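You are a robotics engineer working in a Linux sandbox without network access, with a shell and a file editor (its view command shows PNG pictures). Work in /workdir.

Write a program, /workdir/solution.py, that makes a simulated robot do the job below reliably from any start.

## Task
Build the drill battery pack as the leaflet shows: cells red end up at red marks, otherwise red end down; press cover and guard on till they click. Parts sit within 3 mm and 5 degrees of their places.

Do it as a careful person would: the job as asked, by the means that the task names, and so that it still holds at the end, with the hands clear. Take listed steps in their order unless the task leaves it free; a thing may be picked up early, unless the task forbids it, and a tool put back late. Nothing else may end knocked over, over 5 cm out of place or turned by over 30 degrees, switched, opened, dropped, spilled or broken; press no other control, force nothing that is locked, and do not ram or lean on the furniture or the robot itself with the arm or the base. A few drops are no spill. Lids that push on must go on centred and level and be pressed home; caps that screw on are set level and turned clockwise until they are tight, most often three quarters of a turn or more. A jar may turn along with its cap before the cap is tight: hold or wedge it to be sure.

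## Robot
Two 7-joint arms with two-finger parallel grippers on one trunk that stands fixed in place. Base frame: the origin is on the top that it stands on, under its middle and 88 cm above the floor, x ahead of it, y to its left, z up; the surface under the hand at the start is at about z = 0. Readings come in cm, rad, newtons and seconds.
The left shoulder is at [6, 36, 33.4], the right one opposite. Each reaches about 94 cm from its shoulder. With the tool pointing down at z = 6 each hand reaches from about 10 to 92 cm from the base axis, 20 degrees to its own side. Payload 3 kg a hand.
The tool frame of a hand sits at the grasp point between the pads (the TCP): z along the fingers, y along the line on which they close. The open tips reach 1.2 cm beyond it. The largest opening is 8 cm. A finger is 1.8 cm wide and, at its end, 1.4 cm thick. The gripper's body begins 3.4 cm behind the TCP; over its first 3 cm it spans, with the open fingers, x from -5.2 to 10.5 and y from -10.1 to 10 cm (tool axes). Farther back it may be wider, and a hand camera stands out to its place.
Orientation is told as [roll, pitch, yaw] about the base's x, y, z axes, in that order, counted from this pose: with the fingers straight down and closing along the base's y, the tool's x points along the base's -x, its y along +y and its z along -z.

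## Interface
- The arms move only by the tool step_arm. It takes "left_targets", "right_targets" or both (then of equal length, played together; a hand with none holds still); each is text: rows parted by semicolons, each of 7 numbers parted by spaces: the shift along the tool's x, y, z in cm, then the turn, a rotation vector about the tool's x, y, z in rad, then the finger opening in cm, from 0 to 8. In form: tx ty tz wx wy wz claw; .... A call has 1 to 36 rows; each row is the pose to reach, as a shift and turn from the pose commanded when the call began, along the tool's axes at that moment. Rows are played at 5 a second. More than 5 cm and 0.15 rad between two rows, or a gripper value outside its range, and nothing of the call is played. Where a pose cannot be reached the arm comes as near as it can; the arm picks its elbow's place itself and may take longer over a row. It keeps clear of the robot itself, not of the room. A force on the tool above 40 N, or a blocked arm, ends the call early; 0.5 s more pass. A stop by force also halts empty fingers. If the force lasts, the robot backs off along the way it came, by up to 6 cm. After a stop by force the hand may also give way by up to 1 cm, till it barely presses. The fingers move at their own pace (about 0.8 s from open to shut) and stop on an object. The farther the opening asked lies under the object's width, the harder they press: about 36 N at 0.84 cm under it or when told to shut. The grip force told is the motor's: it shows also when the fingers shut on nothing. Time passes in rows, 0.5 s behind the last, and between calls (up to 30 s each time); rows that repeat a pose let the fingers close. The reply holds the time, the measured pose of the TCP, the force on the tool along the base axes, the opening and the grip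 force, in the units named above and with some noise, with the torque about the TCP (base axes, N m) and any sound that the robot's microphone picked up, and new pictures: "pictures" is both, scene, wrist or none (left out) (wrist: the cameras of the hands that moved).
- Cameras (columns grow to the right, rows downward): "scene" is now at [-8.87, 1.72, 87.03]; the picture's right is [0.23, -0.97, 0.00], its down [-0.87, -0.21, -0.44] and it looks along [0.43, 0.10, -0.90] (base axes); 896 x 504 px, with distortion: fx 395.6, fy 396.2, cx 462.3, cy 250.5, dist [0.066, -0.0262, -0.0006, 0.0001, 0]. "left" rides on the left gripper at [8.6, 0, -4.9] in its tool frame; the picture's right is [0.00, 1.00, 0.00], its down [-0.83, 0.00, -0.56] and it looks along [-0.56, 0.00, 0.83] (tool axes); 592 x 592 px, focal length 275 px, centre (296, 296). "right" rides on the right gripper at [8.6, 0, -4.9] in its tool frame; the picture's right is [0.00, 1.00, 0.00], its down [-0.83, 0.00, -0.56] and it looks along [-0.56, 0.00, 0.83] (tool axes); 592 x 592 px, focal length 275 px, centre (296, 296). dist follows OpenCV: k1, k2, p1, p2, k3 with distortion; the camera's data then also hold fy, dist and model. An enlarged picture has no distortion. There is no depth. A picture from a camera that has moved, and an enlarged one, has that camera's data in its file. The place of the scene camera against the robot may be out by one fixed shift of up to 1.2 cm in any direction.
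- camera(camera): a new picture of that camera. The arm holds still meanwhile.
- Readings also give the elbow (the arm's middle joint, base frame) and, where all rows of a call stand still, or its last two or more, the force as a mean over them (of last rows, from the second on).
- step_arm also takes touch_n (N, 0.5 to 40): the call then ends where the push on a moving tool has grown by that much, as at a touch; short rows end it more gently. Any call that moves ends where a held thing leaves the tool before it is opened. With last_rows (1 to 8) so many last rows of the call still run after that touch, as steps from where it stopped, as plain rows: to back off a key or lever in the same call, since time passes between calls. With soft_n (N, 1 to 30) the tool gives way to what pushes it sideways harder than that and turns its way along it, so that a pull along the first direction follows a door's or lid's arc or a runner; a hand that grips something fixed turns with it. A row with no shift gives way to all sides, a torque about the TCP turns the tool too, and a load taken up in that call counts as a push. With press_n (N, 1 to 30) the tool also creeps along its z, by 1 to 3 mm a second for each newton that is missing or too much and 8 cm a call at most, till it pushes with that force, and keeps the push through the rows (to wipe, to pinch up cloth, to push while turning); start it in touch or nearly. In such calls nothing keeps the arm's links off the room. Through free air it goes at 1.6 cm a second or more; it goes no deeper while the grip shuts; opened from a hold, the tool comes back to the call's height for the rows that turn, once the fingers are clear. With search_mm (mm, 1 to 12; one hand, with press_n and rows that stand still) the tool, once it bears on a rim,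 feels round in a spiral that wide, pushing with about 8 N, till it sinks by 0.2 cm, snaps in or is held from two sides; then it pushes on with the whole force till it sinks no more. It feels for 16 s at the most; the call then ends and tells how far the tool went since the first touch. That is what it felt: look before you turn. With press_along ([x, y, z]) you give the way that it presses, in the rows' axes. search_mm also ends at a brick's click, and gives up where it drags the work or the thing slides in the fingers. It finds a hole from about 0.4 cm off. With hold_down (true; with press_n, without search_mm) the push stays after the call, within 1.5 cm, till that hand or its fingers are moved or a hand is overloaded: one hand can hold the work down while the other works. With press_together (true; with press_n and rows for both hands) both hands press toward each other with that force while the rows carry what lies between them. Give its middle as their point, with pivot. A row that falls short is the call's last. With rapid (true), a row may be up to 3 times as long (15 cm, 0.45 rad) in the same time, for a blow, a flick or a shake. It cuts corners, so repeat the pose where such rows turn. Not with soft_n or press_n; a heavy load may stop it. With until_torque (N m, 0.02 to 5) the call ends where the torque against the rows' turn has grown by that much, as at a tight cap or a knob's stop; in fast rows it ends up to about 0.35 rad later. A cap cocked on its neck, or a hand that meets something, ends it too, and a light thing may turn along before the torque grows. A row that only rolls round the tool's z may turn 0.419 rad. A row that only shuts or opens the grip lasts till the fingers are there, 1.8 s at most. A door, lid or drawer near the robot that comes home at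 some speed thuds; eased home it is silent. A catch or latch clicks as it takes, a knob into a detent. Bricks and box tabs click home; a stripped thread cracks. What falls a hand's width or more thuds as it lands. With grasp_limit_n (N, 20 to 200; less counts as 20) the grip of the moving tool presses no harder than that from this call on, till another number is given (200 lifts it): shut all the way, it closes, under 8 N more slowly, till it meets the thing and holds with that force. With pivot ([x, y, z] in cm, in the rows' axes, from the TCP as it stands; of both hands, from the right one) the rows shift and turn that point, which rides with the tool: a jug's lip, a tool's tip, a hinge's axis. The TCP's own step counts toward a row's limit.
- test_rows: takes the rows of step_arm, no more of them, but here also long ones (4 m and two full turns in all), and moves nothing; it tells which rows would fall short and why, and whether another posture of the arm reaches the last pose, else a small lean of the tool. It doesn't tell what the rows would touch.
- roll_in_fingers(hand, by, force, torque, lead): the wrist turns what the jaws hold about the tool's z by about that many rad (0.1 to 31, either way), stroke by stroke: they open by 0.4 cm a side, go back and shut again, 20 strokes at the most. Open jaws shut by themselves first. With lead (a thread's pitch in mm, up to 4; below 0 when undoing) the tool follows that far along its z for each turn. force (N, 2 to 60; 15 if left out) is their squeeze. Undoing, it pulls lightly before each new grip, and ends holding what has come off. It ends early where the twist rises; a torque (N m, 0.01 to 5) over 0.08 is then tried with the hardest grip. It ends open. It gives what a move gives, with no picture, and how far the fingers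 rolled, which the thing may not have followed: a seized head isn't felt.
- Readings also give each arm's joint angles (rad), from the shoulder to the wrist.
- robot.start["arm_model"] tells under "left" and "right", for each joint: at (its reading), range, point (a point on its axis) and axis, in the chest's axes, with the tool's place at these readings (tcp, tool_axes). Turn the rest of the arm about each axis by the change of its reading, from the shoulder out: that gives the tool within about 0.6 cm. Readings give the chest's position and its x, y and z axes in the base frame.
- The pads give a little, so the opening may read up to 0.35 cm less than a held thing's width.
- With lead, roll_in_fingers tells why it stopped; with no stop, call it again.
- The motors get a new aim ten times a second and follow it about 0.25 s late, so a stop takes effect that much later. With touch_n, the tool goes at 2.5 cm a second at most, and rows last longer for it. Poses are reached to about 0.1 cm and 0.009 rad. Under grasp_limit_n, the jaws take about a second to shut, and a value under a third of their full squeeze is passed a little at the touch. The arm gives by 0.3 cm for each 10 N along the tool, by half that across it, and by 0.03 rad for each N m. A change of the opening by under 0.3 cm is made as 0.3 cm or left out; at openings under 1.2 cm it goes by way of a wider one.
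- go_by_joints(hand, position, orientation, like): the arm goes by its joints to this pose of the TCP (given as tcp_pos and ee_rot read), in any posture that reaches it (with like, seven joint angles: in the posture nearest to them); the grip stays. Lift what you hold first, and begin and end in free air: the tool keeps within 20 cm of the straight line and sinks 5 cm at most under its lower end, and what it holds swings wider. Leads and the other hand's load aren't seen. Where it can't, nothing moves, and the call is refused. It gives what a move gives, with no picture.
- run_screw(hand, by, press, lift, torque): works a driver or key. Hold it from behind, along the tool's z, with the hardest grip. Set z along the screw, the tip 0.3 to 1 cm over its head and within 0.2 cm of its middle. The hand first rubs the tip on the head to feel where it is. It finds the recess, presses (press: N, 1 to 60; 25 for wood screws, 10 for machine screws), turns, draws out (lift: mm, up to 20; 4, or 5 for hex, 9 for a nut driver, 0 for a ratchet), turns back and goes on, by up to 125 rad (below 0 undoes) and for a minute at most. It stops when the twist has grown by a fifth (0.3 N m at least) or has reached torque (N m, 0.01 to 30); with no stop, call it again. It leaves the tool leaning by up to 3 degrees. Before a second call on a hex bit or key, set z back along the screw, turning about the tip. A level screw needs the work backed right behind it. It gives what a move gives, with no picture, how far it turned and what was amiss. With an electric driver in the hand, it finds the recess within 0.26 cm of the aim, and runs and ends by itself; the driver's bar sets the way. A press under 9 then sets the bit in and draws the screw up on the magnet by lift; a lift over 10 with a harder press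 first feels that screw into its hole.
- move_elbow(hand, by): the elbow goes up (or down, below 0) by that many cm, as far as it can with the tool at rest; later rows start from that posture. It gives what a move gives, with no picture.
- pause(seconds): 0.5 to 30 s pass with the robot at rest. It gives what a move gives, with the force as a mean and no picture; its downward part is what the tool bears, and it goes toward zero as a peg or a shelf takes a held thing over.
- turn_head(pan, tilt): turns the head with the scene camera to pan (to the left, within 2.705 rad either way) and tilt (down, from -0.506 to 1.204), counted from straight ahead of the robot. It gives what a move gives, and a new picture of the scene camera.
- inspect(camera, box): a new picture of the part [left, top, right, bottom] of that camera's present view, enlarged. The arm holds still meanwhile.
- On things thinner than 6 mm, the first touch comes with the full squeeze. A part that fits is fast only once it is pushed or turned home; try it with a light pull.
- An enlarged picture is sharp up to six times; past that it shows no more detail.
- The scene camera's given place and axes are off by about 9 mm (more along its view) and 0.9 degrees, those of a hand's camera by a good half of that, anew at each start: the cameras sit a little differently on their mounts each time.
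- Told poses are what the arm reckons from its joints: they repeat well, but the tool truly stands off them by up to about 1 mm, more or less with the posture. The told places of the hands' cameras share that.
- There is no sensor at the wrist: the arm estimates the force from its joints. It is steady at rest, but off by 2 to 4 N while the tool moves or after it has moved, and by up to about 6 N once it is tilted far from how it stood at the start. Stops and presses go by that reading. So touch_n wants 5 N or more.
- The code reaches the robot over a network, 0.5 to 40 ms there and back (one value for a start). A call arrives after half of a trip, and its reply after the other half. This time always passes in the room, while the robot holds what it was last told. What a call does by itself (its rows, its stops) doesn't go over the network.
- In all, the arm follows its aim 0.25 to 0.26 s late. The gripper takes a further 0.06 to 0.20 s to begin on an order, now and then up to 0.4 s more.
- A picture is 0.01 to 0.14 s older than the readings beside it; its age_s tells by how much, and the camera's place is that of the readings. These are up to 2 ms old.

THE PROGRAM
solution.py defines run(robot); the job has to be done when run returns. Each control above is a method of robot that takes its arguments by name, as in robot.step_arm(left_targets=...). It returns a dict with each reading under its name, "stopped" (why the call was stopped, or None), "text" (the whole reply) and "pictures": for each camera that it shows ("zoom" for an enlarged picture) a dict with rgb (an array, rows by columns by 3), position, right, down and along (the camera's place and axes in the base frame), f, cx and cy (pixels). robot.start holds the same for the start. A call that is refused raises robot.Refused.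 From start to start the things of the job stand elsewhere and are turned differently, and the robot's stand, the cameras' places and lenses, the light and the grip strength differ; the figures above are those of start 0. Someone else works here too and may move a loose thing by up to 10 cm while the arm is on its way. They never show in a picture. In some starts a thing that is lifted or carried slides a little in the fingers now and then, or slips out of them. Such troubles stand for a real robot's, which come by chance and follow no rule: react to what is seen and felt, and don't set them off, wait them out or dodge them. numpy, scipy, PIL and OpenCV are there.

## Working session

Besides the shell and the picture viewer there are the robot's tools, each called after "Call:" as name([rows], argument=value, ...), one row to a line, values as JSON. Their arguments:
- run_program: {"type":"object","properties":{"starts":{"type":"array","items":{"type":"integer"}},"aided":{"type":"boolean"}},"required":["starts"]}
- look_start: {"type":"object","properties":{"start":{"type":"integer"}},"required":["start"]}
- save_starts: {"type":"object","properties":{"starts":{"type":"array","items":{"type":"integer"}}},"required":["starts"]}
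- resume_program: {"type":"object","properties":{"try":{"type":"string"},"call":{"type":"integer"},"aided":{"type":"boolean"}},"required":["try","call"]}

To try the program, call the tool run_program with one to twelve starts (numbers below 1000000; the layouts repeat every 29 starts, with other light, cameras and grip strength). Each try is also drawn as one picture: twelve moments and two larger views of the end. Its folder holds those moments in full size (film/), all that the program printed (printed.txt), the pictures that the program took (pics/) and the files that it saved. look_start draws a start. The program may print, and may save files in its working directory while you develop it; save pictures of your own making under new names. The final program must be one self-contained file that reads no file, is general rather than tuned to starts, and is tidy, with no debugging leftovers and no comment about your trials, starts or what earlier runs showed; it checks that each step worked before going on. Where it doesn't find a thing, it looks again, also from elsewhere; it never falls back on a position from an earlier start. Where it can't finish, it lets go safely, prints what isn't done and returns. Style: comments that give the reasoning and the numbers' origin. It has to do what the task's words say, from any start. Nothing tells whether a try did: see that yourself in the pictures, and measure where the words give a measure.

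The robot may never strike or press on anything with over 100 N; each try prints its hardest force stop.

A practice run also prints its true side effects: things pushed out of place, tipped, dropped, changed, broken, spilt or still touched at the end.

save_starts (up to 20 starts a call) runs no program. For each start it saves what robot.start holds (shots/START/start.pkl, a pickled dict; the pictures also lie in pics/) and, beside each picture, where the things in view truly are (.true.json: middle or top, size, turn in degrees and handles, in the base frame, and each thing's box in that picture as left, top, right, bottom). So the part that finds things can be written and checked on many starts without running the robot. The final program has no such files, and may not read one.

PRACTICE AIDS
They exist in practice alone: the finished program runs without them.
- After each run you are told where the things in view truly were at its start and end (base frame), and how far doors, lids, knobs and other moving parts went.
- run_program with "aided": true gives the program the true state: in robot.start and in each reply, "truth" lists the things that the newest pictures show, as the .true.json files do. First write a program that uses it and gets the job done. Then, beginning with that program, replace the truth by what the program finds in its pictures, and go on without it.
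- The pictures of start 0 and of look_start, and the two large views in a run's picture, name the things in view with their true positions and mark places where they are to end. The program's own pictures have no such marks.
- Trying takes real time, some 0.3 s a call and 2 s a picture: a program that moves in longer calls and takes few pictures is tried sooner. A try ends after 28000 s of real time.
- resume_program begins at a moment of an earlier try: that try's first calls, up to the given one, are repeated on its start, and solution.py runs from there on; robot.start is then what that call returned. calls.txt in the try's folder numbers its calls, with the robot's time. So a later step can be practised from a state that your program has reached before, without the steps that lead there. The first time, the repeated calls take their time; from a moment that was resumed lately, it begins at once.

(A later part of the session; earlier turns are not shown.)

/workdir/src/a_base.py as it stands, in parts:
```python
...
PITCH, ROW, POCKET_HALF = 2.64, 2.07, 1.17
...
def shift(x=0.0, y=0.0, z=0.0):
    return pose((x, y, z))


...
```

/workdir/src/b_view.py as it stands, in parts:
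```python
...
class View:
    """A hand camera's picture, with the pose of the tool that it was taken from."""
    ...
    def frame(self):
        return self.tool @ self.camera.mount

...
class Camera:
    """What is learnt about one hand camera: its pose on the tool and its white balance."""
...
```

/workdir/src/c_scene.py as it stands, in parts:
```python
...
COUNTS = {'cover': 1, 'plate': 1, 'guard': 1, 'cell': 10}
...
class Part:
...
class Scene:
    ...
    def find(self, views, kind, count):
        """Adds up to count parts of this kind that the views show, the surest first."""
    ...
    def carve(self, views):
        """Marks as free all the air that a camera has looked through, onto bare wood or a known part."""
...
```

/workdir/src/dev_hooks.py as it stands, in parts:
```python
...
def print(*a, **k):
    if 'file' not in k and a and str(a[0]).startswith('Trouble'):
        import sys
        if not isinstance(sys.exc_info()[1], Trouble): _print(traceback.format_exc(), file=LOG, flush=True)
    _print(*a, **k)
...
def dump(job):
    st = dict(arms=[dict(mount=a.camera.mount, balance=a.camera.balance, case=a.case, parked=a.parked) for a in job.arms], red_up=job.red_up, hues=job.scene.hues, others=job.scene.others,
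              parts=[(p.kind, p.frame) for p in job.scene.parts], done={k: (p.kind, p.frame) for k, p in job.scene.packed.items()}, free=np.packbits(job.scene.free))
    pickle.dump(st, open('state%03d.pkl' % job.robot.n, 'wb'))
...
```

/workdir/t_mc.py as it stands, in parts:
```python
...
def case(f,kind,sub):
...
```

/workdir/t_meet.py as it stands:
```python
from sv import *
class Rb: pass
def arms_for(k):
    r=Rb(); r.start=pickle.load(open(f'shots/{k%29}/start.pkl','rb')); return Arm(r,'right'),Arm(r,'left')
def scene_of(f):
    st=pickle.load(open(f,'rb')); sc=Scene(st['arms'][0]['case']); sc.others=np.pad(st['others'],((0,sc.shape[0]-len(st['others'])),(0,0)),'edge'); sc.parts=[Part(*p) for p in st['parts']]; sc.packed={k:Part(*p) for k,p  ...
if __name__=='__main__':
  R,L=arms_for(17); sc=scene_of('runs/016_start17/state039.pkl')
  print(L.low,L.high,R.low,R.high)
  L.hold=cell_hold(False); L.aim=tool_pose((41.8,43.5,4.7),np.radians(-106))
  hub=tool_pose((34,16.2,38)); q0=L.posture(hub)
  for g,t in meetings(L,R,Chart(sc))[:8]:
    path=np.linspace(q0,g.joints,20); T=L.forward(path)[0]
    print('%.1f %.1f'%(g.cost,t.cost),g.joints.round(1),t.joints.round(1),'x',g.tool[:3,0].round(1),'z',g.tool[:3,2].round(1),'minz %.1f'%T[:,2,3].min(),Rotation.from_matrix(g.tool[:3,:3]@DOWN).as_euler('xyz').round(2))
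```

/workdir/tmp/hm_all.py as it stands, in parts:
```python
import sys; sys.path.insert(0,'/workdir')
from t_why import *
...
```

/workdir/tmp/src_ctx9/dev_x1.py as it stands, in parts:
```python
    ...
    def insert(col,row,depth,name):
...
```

```bash
cd /workdir && cat > tmp/mk2.py <<'EOF'
# mk2.py statepkl ncells out viewspkl... : state with parts found anew and the map carved by all the views
import sys; sys.path.insert(0,'/workdir')
from t_meet import *
st=pickle.load(open(sys.argv[1],'rb')); sc=scene_of(sys.argv[1]); n=int(sys.argv[2])
def load(f):
    views=[]
    for pic,tool,op,mount,bal in pickle.load(open(f,'rb')):
        cam=Camera(); cam.mount,cam.balance=mount,bal; views.append(View(pic,tool,op,cam))
    return views
steps=[(c,r) for r in (1,-1) for c in range(-2,3)][:10-n]
for f in sys.argv[4:]:
    views=load(f)
    if f==sys.argv[4]:
        sc.packed={}; sc.parts=[Part(*p) for p in st['parts']]; sc.carve(views); continue
    st['done']={(c,r):('cell',sc.case@shift(c*PITCH,r*ROW,0.15)) for c,r in steps}
    sc.packed={k:Part(*p) for k,p in st['done'].items()}; sc.parts=[]
    for kind,count in COUNTS.items(): sc.find(views,kind,n if kind=='cell' else 1)
    sc.carve(views)
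st['others']=sc.others
st['parts']=[(p.kind,p.frame) for p in sc.parts]; print([(p.kind,p.frame[:3,3].round(1),p.frame[:3,2].round(2)) for p in sc.parts])
os.makedirs(os.path.dirname(sys.argv[3]),exist_ok=True); pickle.dump(st,open(sys.argv[3],'wb'))
EOF
python tmp/mk2.py runs/039_start199/state040.pkl 1 tmp/st/start199/state.pkl runs/039_start199/views040.pkl runs/039_start199/views237.pkl &
python tmp/mk2.py runs/043_start306/state064.pkl 1 tmp/st/start306/state.pkl runs/043_start306/views064.pkl runs/043_start306/views467.pkl; wait
(timeout 500 python t_dry.py -v 199 > tmp/d199.txt 2>&1 &  timeout 500 python t_dry.py -v 306 > tmp/d306.txt 2>&1; wait); grep -v swing tmp/d199.txt | head -30; grep -v swing tmp/d306.txt | head -30; cat tmp/hm_all.py
```

```text
[('cover', array([37.4, -9.1,  0.9]), array([ 0., -0.,  1.])), ('plate', array([ 22.5, -16. ,   0.9]), array([-0.,  0.,  1.])), ('guard', array([23.2,  0.4,  0.9]), array([-0., -0.,  1.])), ('cell', array([52.1, 50.7,  1.1]), array([ 0.88, -0.48,  0.  ]))]
[('cover', array([37.4, -9.2,  0.9]), array([ 0., -0.,  1.])), ('plate', array([ 21.2, -11.5,   1. ]), array([-0.13, -0.01,  0.99])), ('guard', array([35.7,  8.8,  1. ]), array([-0., -0.,  1.])), ('cell', array([45.1, 17.7,  1.2]), array([0.53, 0.85, 0.  ]))]
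 route 13.0 cell [45.1 24.7  1.2] left right
 route 5.2 cell [36.5 15.5  3. ] left right
 route 5.8 guard [35.7  8.8  1. ] left left
 route 4.6 plate [ 21.2 -11.5   1. ] right right
 route 1.5 cover [37.4 -9.2  0.9] right right
 route 3.2 guard [46.8 41.   0. ] left left
tmp/st/start199/state.pkl 25 The pack is built. 175s hubs 8
  TROUBLE no hand can take the cell from [28.  55.8 48. ] to [42.9 53.7 35.1] z[ 0.4  -0.4  -0.83] x[ 0.58 -0.58  0.56] [-0.6 -0.5 -0.1  2.4  0.6  1.2  1.5]
  TROUBLE no hand can take the cell from [42.9 53.7 35.1] to [42.9 53.7 35.1] z[ 0.4  -0.4  -0.83] x[ 0.58 -0.58  0.56] [-0.6 -0.5 -0.1  2.4  0.6  1.2  1.5]
  TROUBLE no hand can take the cell from [42.9 53.7 35.1] to [42.9 53.7 35.1] z[ 0.4  -0.4  -0.83] x[ 0.58 -0.58  0.56] [-0.6 -0.5 -0.1  2.4  0.6  1.2  1.5]
  TROUBLE no hand can take the cell from [42.9 53.7 35.1] to [42.9 53.7 35.1] z[ 0.4  -0.4  -0.83] x[ 0.58 -0.58  0.56] [-0.6 -0.5 -0.1  2.4  0.6  1.2  1.5]
  TROUBLE no hand can take the cell from [42.9 53.7 35.1] to [42.9 53.7 35.1] z[ 0.4  -0.4  -0.83] x[ 0.58 -0.58  0.56] [-0.6 -0.5 -0.1  2.4  0.6  1.2  1.5]
  TROUBLE no hand can take the cell from [42.9 53.7 35.1] to [42.9 53.7 35.1] z[ 0.4  -0.4  -0.83] x[ 0.58 -0.58  0.56] [-0.6 -0.5 -0.1  2.4  0.6  1.2  1.5]
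  TROUBLE no hand can take the cell from [42.9 53.7 35.1] to [42.9 53.7 35.1] z[ 0.4  -0.4  -0.83] x[ 0.58 -0.58  0.56] [-0.6 -0.5 -0.1  2.4  0.6  1.2  1.5]
  TROUBLE no hand can take the cell from [42.9 53.7 35.1] to [42.9 53.7 35.1] z[ 0.4  -0.4  -0.83] x[ 0.58 -0.58  0.56] [-0.6 -0.5 -0.1  2.4  0.6  1.2  1.5]
tmp/st/start306/state.pkl 16 Not done: 1 of the cells, the plate, the cover, the guard. 288s hubs 0
import sys; sys.path.insert(0,'/workdir')
from t_why import *
ims=[]
for f in sys.argv[1:]:
    sc=scene_of(f); H=sc.others
    im=cv2.applyColorMap(np.uint8(np.clip(H/35,0,1)*255),cv2.COLORMAP_JET).copy(); im[H==0]=255
    for p in sc.parts+[Part('case',sc.case)]:
        for q in apply(p.frame,skin(p.kind,.3)):
            u=(q[:2]-CORNER)/sc.GRAIN; cv2.circle(im,(int(u[1]),int(u[0])),1,(0,0,0),-1)
    for x in range(10,75,10): cv2.line(im,(0,int((x-4)/.15)),(999,int((x-4)/.15)),(128,128,128),1)
    for y in range(-40,71,10): cv2.line(im,(int((y+46)/.15),0),(int((y+46)/.15),999),(128,128,128),1)
    ims.append(im[::-1,::-1])
if len(ims)%2: ims.append(ims[-1]*0)
cv2.imwrite('tmp/a.png',np.vstack([np.hstack(ims[i:i+2]) for i in range(0,len(ims),2)]))
```

```bash
cd /workdir && python tmp/hm_all.py tmp/st/start199/state.pkl tmp/st/start306/state.pkl && python t_why2.py 306 52 50.7 | head -14
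```

```text
56.1 hold 5.9+0.2 gap 8.0 [49.2 49.1  1.8] z [ 0.53 -0.19 -0.83] x [-0.8  0.3 -0.6] fing 0 {'cam': 1, 'box': 2, 'flange': 1, 'body': 0} r crowd 0.0 strain None link None | l crowd 0.0 strain 3.0 link 0
56.1 hold 5.9+0.2 gap 8.0 [49.8 48.9  1.9] z [ 0.55 -0.13 -0.82] x [-0.8  0.3 -0.6] fing 0 {'cam': 1, 'box': 3, 'flange': 2, 'body': 0} r crowd 0.0 strain None link None | l crowd 0.0 strain None link None
56.6 hold 6.5+0.0 gap 8.0 [49.4 49.2  1.9] z [ 0.54 -0.17 -0.82] x [-0.7  0.4 -0.6] fing 0 {'cam': 1, 'box': 3, 'flange': 2, 'body': 0} r crowd 0.0 strain None link None | l crowd 0.0 strain 3.8 link 0
56.7 hold 6.5+0.2 gap 8.0 [49.5 49.   1.9] z [ 0.55 -0.13 -0.82] x [-0.8  0.3 -0.6] fing 0 {'cam': 1, 'box': 3, 'flange': 2, 'body': 0} r crowd 0.0 strain None link None | l crowd 0.0 strain None link None
56.9 hold 6.7+0.2 gap 8.0 [49.8 48.9  2.1] z [ 0.55 -0.13 -0.82] x [-0.8  0.3 -0.6] fing 0 {'cam': 2, 'box': 3, 'flange': 2, 'body': 0} r crowd 0.0 strain None link None | l crowd 0.0 strain None link None
57.3 hold 7.1+0.2 gap 8.0 [49.2 49.1  2.1] z [ 0.53 -0.19 -0.83] x [-0.8  0.3 -0.6] fing 0 {'cam': 2, 'box': 2, 'flange': 1, 'body': 0} r crowd 0.0 strain None link None | l crowd 0.0 strain 2.9 link 0
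57.3 hold 7.1+0.2 gap 8.0 [49.2 49.1  1.9] z [ 0.55 -0.13 -0.82] x [-0.8  0.3 -0.6] fing 0 {'cam': 1, 'box': 3, 'flange': 3, 'body': 0} r crowd 0.0 strain None link None | l crowd 0.0 strain None link None
57.4 hold 7.3+0.0 gap 8.0 [49.4 49.2  2.1] z [ 0.54 -0.17 -0.82] x [-0.7  0.4 -0.6] fing 0 {'cam': 2, 'box': 3, 'flange': 2, 'body': 0} r crowd 0.0 strain None link None | l crowd 0.0 strain 3.7 link 0
57.5 hold 7.3+0.2 gap 8.0 [49.5 49.   2.1] z [ 0.55 -0.13 -0.82] x [-0.8  0.3 -0.6] fing 0 {'cam': 2, 'box': 3, 'flange': 3, 'body': 0} r crowd 0.0 strain None link None | l crowd 0.0 strain None link None
58.1 hold 7.9+0.2 gap 8.0 [49.2 49.1  2.3] z [ 0.53 -0.19 -0.83] x [-0.8  0.3 -0.6] fing 0 {'cam': 3, 'box': 2, 'flange': 1, 'body': 0} r crowd 0.0 strain None link None | l crowd 0.0 strain 2.8 link 0
58.1 hold 7.9+0.2 gap 8.0 [49.2 49.1  2.1] z [ 0.55 -0.13 -0.82] x [-0.8  0.3 -0.6] fing 0 {'cam': 2, 'box': 3, 'flange': 3, 'body': 0} r crowd 0.0 strain None link None | l crowd 0.0 strain None link None
64.0 hold 3.0+1.0 gap 2.6 [51.4 51.7  1.6] z [ 0.09 -0.12 -0.99] x [-0.6  0.8 -0.1] fing 0 {'cam': 2, 'box': 2, 'flange': 0, 'body': 0} r crowd 0.0 strain None link None | l crowd 0.0 strain 0.0 link 0
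64.0 hold 3.0+1.0 gap 2.6 [51.3 51.6  1.6] z [ 0.15 -0.07 -0.99] x [-0.6  0.8 -0.1] fing 0 {'cam': 2, 'box': 2, 'flange': 0, 'body': 0} r crowd 0.0 strain None link None | l crowd 0.0 strain 0.1 link 0
64.0 hold 3.0+1.0 gap 2.6 [51.4 51.7  1.6] z [ 0.03 -0.17 -0.99] x [-0.6  0.8 -0.1] fing 0 {'cam': 3, 'box': 2, 'flange': 0, 'body': 0} r crowd 0.0 strain None link None | l crowd 0.0 strain 0.0 link 0
```

View /workdir/tmp/a.png

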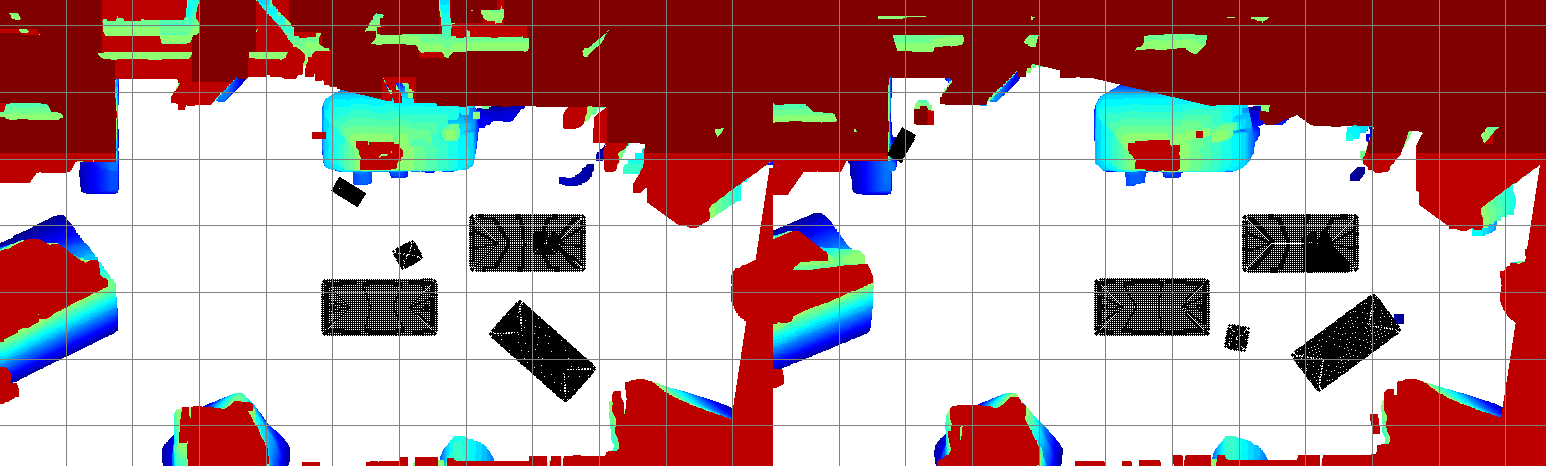

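```bash
cd /workdir && cat src/d_arm.py
```

```text
# ---------------------------------------------------------------- the arms

LINK_SKIN = 6.5 * unit(block((-1, 1), (-1, 1), (-1, -0.01), 0.7))   # the links are about 13 cm thick
HAND_TOP = np.array([(0, 0, -20.7)])                # where the last axis passes the wrist, in the tool frame


def hanging(tool):
    return tool[..., 2, 2] < -0.6


def crossed(axis, vectors):
    """The cross product, several times quicker than numpy's for these sizes."""
    x, y, z = axis
    return vectors @ np.array([[0, z, -y], [-z, 0, x], [y, -x, 0]])


def twirled(vectors, axes, angles):
    """Vectors turned about one axis after another, each time by a whole array of angles."""
    for axis, angle in zip(axes, angles):
        along = (vectors @ axis)[..., None] * axis
        vectors = along + np.cos(angle)[:, None] * (vectors - along) + np.sin(angle)[:, None] * crossed(axis, vectors)
    return vectors


def angle_about(axis, start, end):
    """The angle about an axis from one direction to another."""
    return np.arctan2((crossed(axis, start) * end).sum(-1), (start * end).sum(-1) - (start @ axis) * (end @ axis))


def two_turns(outer, inner, start, end, flip):
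    """The angles about two square axes that bring start to end; flip picks one of two answers."""
    a, b = end @ outer, start @ inner
    c = flip * np.sqrt((end ** 2).sum(-1) - a ** 2 - b ** 2)
    halfway = a[..., None] * outer + np.asarray(b)[..., None] * inner + c[..., None] * crossed(outer, inner)
    return angle_about(outer, halfway, end), angle_about(inner, start, halfway)


class Arm:
    """One arm: its kinematics, its moves and its camera."""

    def __init__(self, robot, side):
        self.robot, self.side, self.camera = robot, side, Camera()
        model = robot.start['arm_model'][side]
        chest = pose(robot.start['chest position'], np.array(robot.start['chest axes']).T)
        self.rest, (self.low, self.high) = np.array(model['at']), np.array(model['range']).T
        self.pivots, self.axes = apply(chest, model['point']), unit(np.array(model['axis']) @ chest[:3, :3].T)
        self.rest_tool = chest @ pose(model['tcp'], Rotation.from_matrix(np.array(model['tool_axes']).T).as_matrix())
        self.flange = apply(inverse(self.rest_tool), self.pivots[6])    # in the tool frame
        self.clicks = 0                                 # how many the microphone has heard in this arm's moves
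        self.note(robot.start)
        self.aim, self.grip = self.tool, 8.0
        self.load = self.hold = self.first_hold = None  # the part in the fingers, how they hold it and how they took it
        self.case, self.parked = None, False            # the case's pose as this arm has measured it

    def note(self, reply):
        side = self.side
        axes = Rotation.from_euler('xyz', reply[side + '_ee_rot']).as_matrix() @ DOWN
        self.tool = pose(reply[side + '_tcp_pos'], axes)
        self.joints, self.opening = np.array(reply[side + '_joint angles']), reply[side + '_opening']
        self.reply = reply
        sounds = [line for line in reply['text'].split('\n') if line.startswith('heard')]
        self.clicks += any('snap' in sound or 'click' in sound for sound in sounds)

    # -- kinematics

    def forward(self, joints):
        """Tool poses, joint pivots and joint axes for a batch of postures."""
        count = len(joints)
        spin, move = np.tile(np.eye(3), (count, 1, 1)), np.zeros((count, 3))
        pivots, axes = np.zeros((count, 7, 3)), np.zeros((count, 7, 3))
        for k, (pivot, axis) in enumerate(zip(self.pivots, self.axes)):
            pivots[:, k], axes[:, k] = spin @ pivot + move, spin @ axis
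            spin = spin @ Rotation.from_rotvec(np.outer(joints[:, k] - self.rest[k], axis)).as_matrix()
            move = pivots[:, k] - spin @ pivot
        tools = np.tile(np.eye(4), (count, 1, 1))
        tools[:, :3, :3], tools[:, :3, 3] = spin @ self.rest_tool[:3, :3], spin @ self.rest_tool[:3, 3] + move
        return tools, pivots, axes

    def postures(self, goal):
        """All postures that reach a pose, in closed form, for every 0.04 rad of the last joint.

        Axes 1 to 3 meet in the shoulder and axes 5 and 6 in the wrist. So the distance between
        the two gives joint 4, the shoulder's bearing from the hand gives 5 and 6, and the turn
        that is left gives 1 to 3.
        """
        axes, (shoulder, elbow, wrist, flange) = self.axes, self.pivots[[0, 3, 4, 6]]
        change = goal @ inverse(self.rest_tool)
        q7 = np.tile(np.arange(self.low[6], self.high[6], 0.04) - self.rest[6], 4)
        flips = np.repeat([[1, 1], [1, -1], [-1, 1], [-1, -1]], len(q7) // 4, axis=0).T
        seen = twirled(apply(inverse(change), shoulder) - flange, axes[6:], [q7]) + flange - wrist
        upper, lower = shoulder - elbow, wrist - elbow
        with np.errstate(invalid='ignore'):             # NaN marks what is out of reach
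            bend = np.arccos((upper @ upper + lower @ lower - (seen ** 2).sum(1)) / (2 * length(upper) * length(lower)))
            now = angle_about(axes[3], upper, lower) % (2 * PI)
            q4 = 2 * PI - bend - now
            q5, q6 = two_turns(axes[4], axes[5], seen, twirled(upper, axes[3:], [-q4]) - lower, flips[0])
            second, third = twirled(axes[1:3, None], axes[3:], (-q4, -q5, -q6, -q7)) @ change[:3, :3].T
            q1, q2 = two_turns(axes[0], axes[1], axes[2], third, flips[1])
            q3 = angle_about(axes[2], axes[1], twirled(second, axes, (-q1, -q2)))
            joints = (np.c_[q1, q2, q3, q4, q5, q6, q7] + self.rest - self.low) % (2 * PI) + self.low
            joints = joints[((joints > self.low + 0.04) & (joints < self.high - 0.04)).all(1)]
        # With the upper arm twisted round, swings go wide. With the wrist twisted round beyond a
        # hanging hand, the robot would soon meet its own body.
        joints = joints[(abs(joints[:, 2]) < 2.1) & ((abs(joints[:, 4]) < 1.6) | ~hanging(goal))]
        # Within 27 of the other arm's base, the robot keeps the elbow forward.
        if min(length(point[:2] - shoulder[:2] * (1, -1)) for point in (goal[:3, 3], *apply(goal, HAND_TOP))) < 27:
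            joints = joints[joints[:, 2] * np.sign(shoulder[1]) < -0.2]
        return joints

    def strain(self, joints):
        """How far postures are from easy ones.

        Easy means elbow up, not stretched out, and 0.3 rad of room to every stop, for closer to
        a stop the arm starts to swing its elbow on its own. The last joint needs more, as it has
        to make up for any such swing.
        """
        _, q2, q3, q4, q5, _, _ = joints.T
        crowded = np.maximum(np.r_[[0.3] * 6, 0.55] - np.minimum(self.high - joints, joints - self.low), 0)
        return ((1.5 * np.sin(q2) * np.sin(q3)) ** 2 + (0.8 * q3) ** 2 + (0.4 * q5) ** 2
                + (5 * np.maximum(1.1 - q4, 0)) ** 2 + ((8 * crowded) ** 2).sum(-1))

    def crowding(self, tools):
        """The costs of poses of the tool near an arm's base, where the robot keeps the hand off.

        By test_rows, the top of a hanging hand stays 29 from the axis of its own base and the rest
        of it 10. From the other base the forearm stays 22.5 and the hand 12. Each bound costs about 4.
        """
        own, other = self.pivots[0, :2], self.pivots[0, :2] * (1, -1)
        hand, top = apply_all(tools, HAND_POINTS)[..., :2], apply_all(tools, HAND_TOP)[..., :2]
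        forearm = own + np.linspace(0.7, 1, 7)[:, None] * (top - own)
        gaps = np.array([np.linalg.norm(points - base, axis=2).min(1)
                         for points, base in ((top, own), (hand, own), (forearm, other), (hand, other))]).T
        costs = np.maximum(2 - (gaps - (29, 10, 22.5, 12)) / (1.5, 0.75, 1, 1), 0) ** 2
        return costs.sum(1) * hanging(tools)

    def porch(self, tool):
        """A low pose moved out to 24 from the nearer base, where the hand can rise past that arm's shoulder."""
        away = (tool[:3, 3] - abs(self.pivots[0]) * (1, np.sign(tool[1, 3]), 1)) * (1, 1, 0)
        return shift(*unit(away) * max(24 - length(away), 0)) @ tool if tool[2, 3] < 24 else tool

    def posture(self, goal, near=None, chart=None):
        """The easiest posture for a pose, near a given one and clear of what the chart shows, or None."""
        choice = self.postures(goal)
        costs = self.strain(choice) + (0 if near is None else 3 * ((choice - near) ** 2).sum(1))
        choice = choice[np.argsort(costs)[:30]]
        if chart and len(choice):
            choice = choice[chart.room(self.link_points(choice)) > 1]
        return choice[0] if len(choice) else None

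    def descent(self, goal, chart, limit):
        """The strain of coming straight down to a pose and, if that is under the limit, a posture to begin from.

        The way can be harder on the arm than its end. The arm follows it with the least motion, so
        it cannot be counted on to flip its wrist over, or to turn any joint by over 0.8 rad in 7 cm.
        """
        above = [shift(z=rise) @ tool for rise, tool in ((7, goal), (14, goal), (25, self.porch(goal)))]
        line = [self.posture(goal, self.posture(above[0]), chart)]
        for tool in above[:3 if goal[2, 3] < 20 else 1]:
            if line[-1] is not None and self.strain(np.array(line)).max() < limit:
                line.append(self.posture(tool, line[-1]))
        if line[-1] is None:
            return np.inf, None
        strain = self.strain(np.array(line)).max() + (3 * max(abs(np.diff(line, axis=0)).max(initial=0) - 0.8, 0)) ** 2
        return strain, line[len(line) // 2] if strain < limit else None

    def link_points(self, joints):
        """Points under and beside the wrist, the housing behind the hand and the forearm, for a batch of postures."""
        tools, pivots, axes = self.forward(joints)
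        elbow, wrist, flange = pivots[:, 3], pivots[:, 4], pivots[:, 6]
        middles = [flange, flange - 12 * tools[:, :3, 2], wrist, wrist + 6 * axes[:, 5], wrist - 6 * axes[:, 5]]
        middles += [wrist + share * (elbow - wrist) for share in (0.25, 0.5, 0.75)]
        return (np.stack(middles, 1)[:, :, None] + LINK_SKIN).reshape(len(joints), -1, 3)

    # -- moves

    def rows(self, goals, pace, hold=0):
        """Rows along straight lines through the goals, pace cm a row at most."""
        poses, last = [], self.aim
        for goal in goals:
            way = between(last, goal)
            count = max(1, int(np.ceil(max(length(way[:3]) / pace, length(way[3:]) / 0.13))))
            poses += [last @ step(way * (k + 1) / count) for k in range(count)]
            last = goal
        return poses + [last] * hold

    def text(self, poses):
        return {self.side + '_targets': ';'.join(' '.join('%.4f' % v for v in (*between(self.aim, row), self.grip))
                                                 for row in poses)}

    def can_glide(self, *goals):
        return 'fall short' not in self.robot.test_rows(**self.text(goals))['text']

    def glide(self, *goals, pace=3.0, hold=0, **options):
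        """Straight moves. Returns whether the tool got there without a stop."""
        poses = self.rows(goals, pace, hold)
        for first in range(0, len(poses), 36):
            part = poses[first:first + 36]
            self.note(self.robot.step_arm(**self.text(part), **options))
            lag = between(part[-1], self.tool)
            there, short = length(lag[:3]) < 0.2 and length(lag[3:]) < 0.015, 'out of reach' in self.reply['text']
            arrived = not self.reply['stopped'] and (there or not short)    # a last row that fell short may catch up
            # Rows count from the commanded pose, which is only known while the tool follows it.
            self.aim = part[-1] if arrived and there and not short else self.tool
            if not arrived:
                return False
        return True

    def push(self, force, rows, **options):
        """Presses straight down for so many rows."""
        self.note(self.robot.step_arm(**self.text([self.aim] * rows), press_n=force,
                                      press_along=(-self.aim[2, :3]).tolist(), **options))
        self.aim = self.tool

        self.grip = opening
        self.glide(self.aim, hold=1)

    def strays(self, path):
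        """Whether a path of postures sinks, bows out or tips a load more than the robot allows: 5, 20 and 0.1 rad."""
        tools = self.forward(path)[0]
        places, tilts = tools[:, :3, 3], np.arccos(np.clip(-tools[:, 2, 2], -1, 1))
        return (places[:, 2].min() < places[[0, -1], 2].min() - 4
                or np.linalg.norm(places - np.linspace(places[0], places[-1], len(path)), axis=1).max() > 19
                or bool(self.load) and tilts.max() > tilts[[0, -1]].max() + 0.08)

    def swing(self, goal, joints, splits=2):
        """A move with all joints turning evenly. Returns whether the tool got there, or None if it was refused.

        For a path that strays, the robot would pick a detour that nobody has checked. So it goes in halves.
        """
        path = np.linspace(self.joints, joints, 15)
        if self.strays(path):
            halfway = self.forward(path[7:8])[0][0], path[7]
            return self.swing(*halfway, splits - 1) and self.swing(goal, joints, splits - 1) if splits else None
        axes = goal[:3, :3] @ DOWN
        yaw = heading(axes)
        level = turn(z=-yaw)[:3, :3] @ axes
        angles = np.arctan2(-level[1, 2], level[1, 1]), np.arctan2(-level[2, 0], level[0, 0]), yaw
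        try:
            self.note(self.robot.go_by_joints(hand=self.side, position=goal[:3, 3].tolist(), like=joints.tolist(),
                                              orientation=[float(angle) for angle in angles]))
        except self.robot.Refused:
            return None
        arrived = length(between(goal, self.tool)[:3]) < 0.3 and not self.reply['stopped']
        self.aim = goal if arrived else self.tool
        return arrived

    def untwist(self):
        """Undoes the twist that straight moves may wind into the upper arm, and that no ordinary swing takes out.

        With the upper arm upright, joints 1 and 3 can turn against each other while the hand hangs
        almost still, 40 above the middle of the bench.
        """
        twist, roll = np.sign(self.joints[2]) * 1.7, self.joints[6]
        if abs(self.joints[2]) <= 1.5:
            return
        for joints in ((0.8 - twist, 0, twist, 1.9, 0, 1.24, roll), (0.8, -0.3, 0, 2.2, 0, 1.24, roll)):
            joints = np.clip(joints, self.low + 0.1, self.high - 0.1)
            self.swing(self.forward(joints[None])[0][0], joints)

    def look(self, points=None):
        """A picture: the whole view, or enlarged to just hold these points."""
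        if points is None:
            picture = self.robot.camera(camera=self.side)['pictures'][self.side]
        else:
            whole = self.robot.start['pictures'][self.side]
            size = whole['rgb'].shape[0]
            spots = View(whole, self.tool, self.opening, self.camera).project(points)
            half = int(np.clip(np.ptp(spots, axis=0).max() / 2 + 5, size / 8, size / 2))
            x, y = np.clip((spots.min(0) + spots.max(0)) / 2, half, size - half).astype(int).tolist()
            box = [x - half, y - half, x + half, y + half]
            picture = self.robot.inspect(camera=self.side, box=box)['pictures']['zoom']
        return self.view(picture)

    def view(self, picture):
        # The camera's told axes have more digits than the tool's, so they give the tool's turn.
        axes = Rotation.from_matrix(np.array([picture['right'], picture['down'], picture['along']]).T).as_matrix()
        return View(picture, pose(self.tool[:3, 3], axes @ CAMERA_AXES.T), self.opening, self.camera)
```

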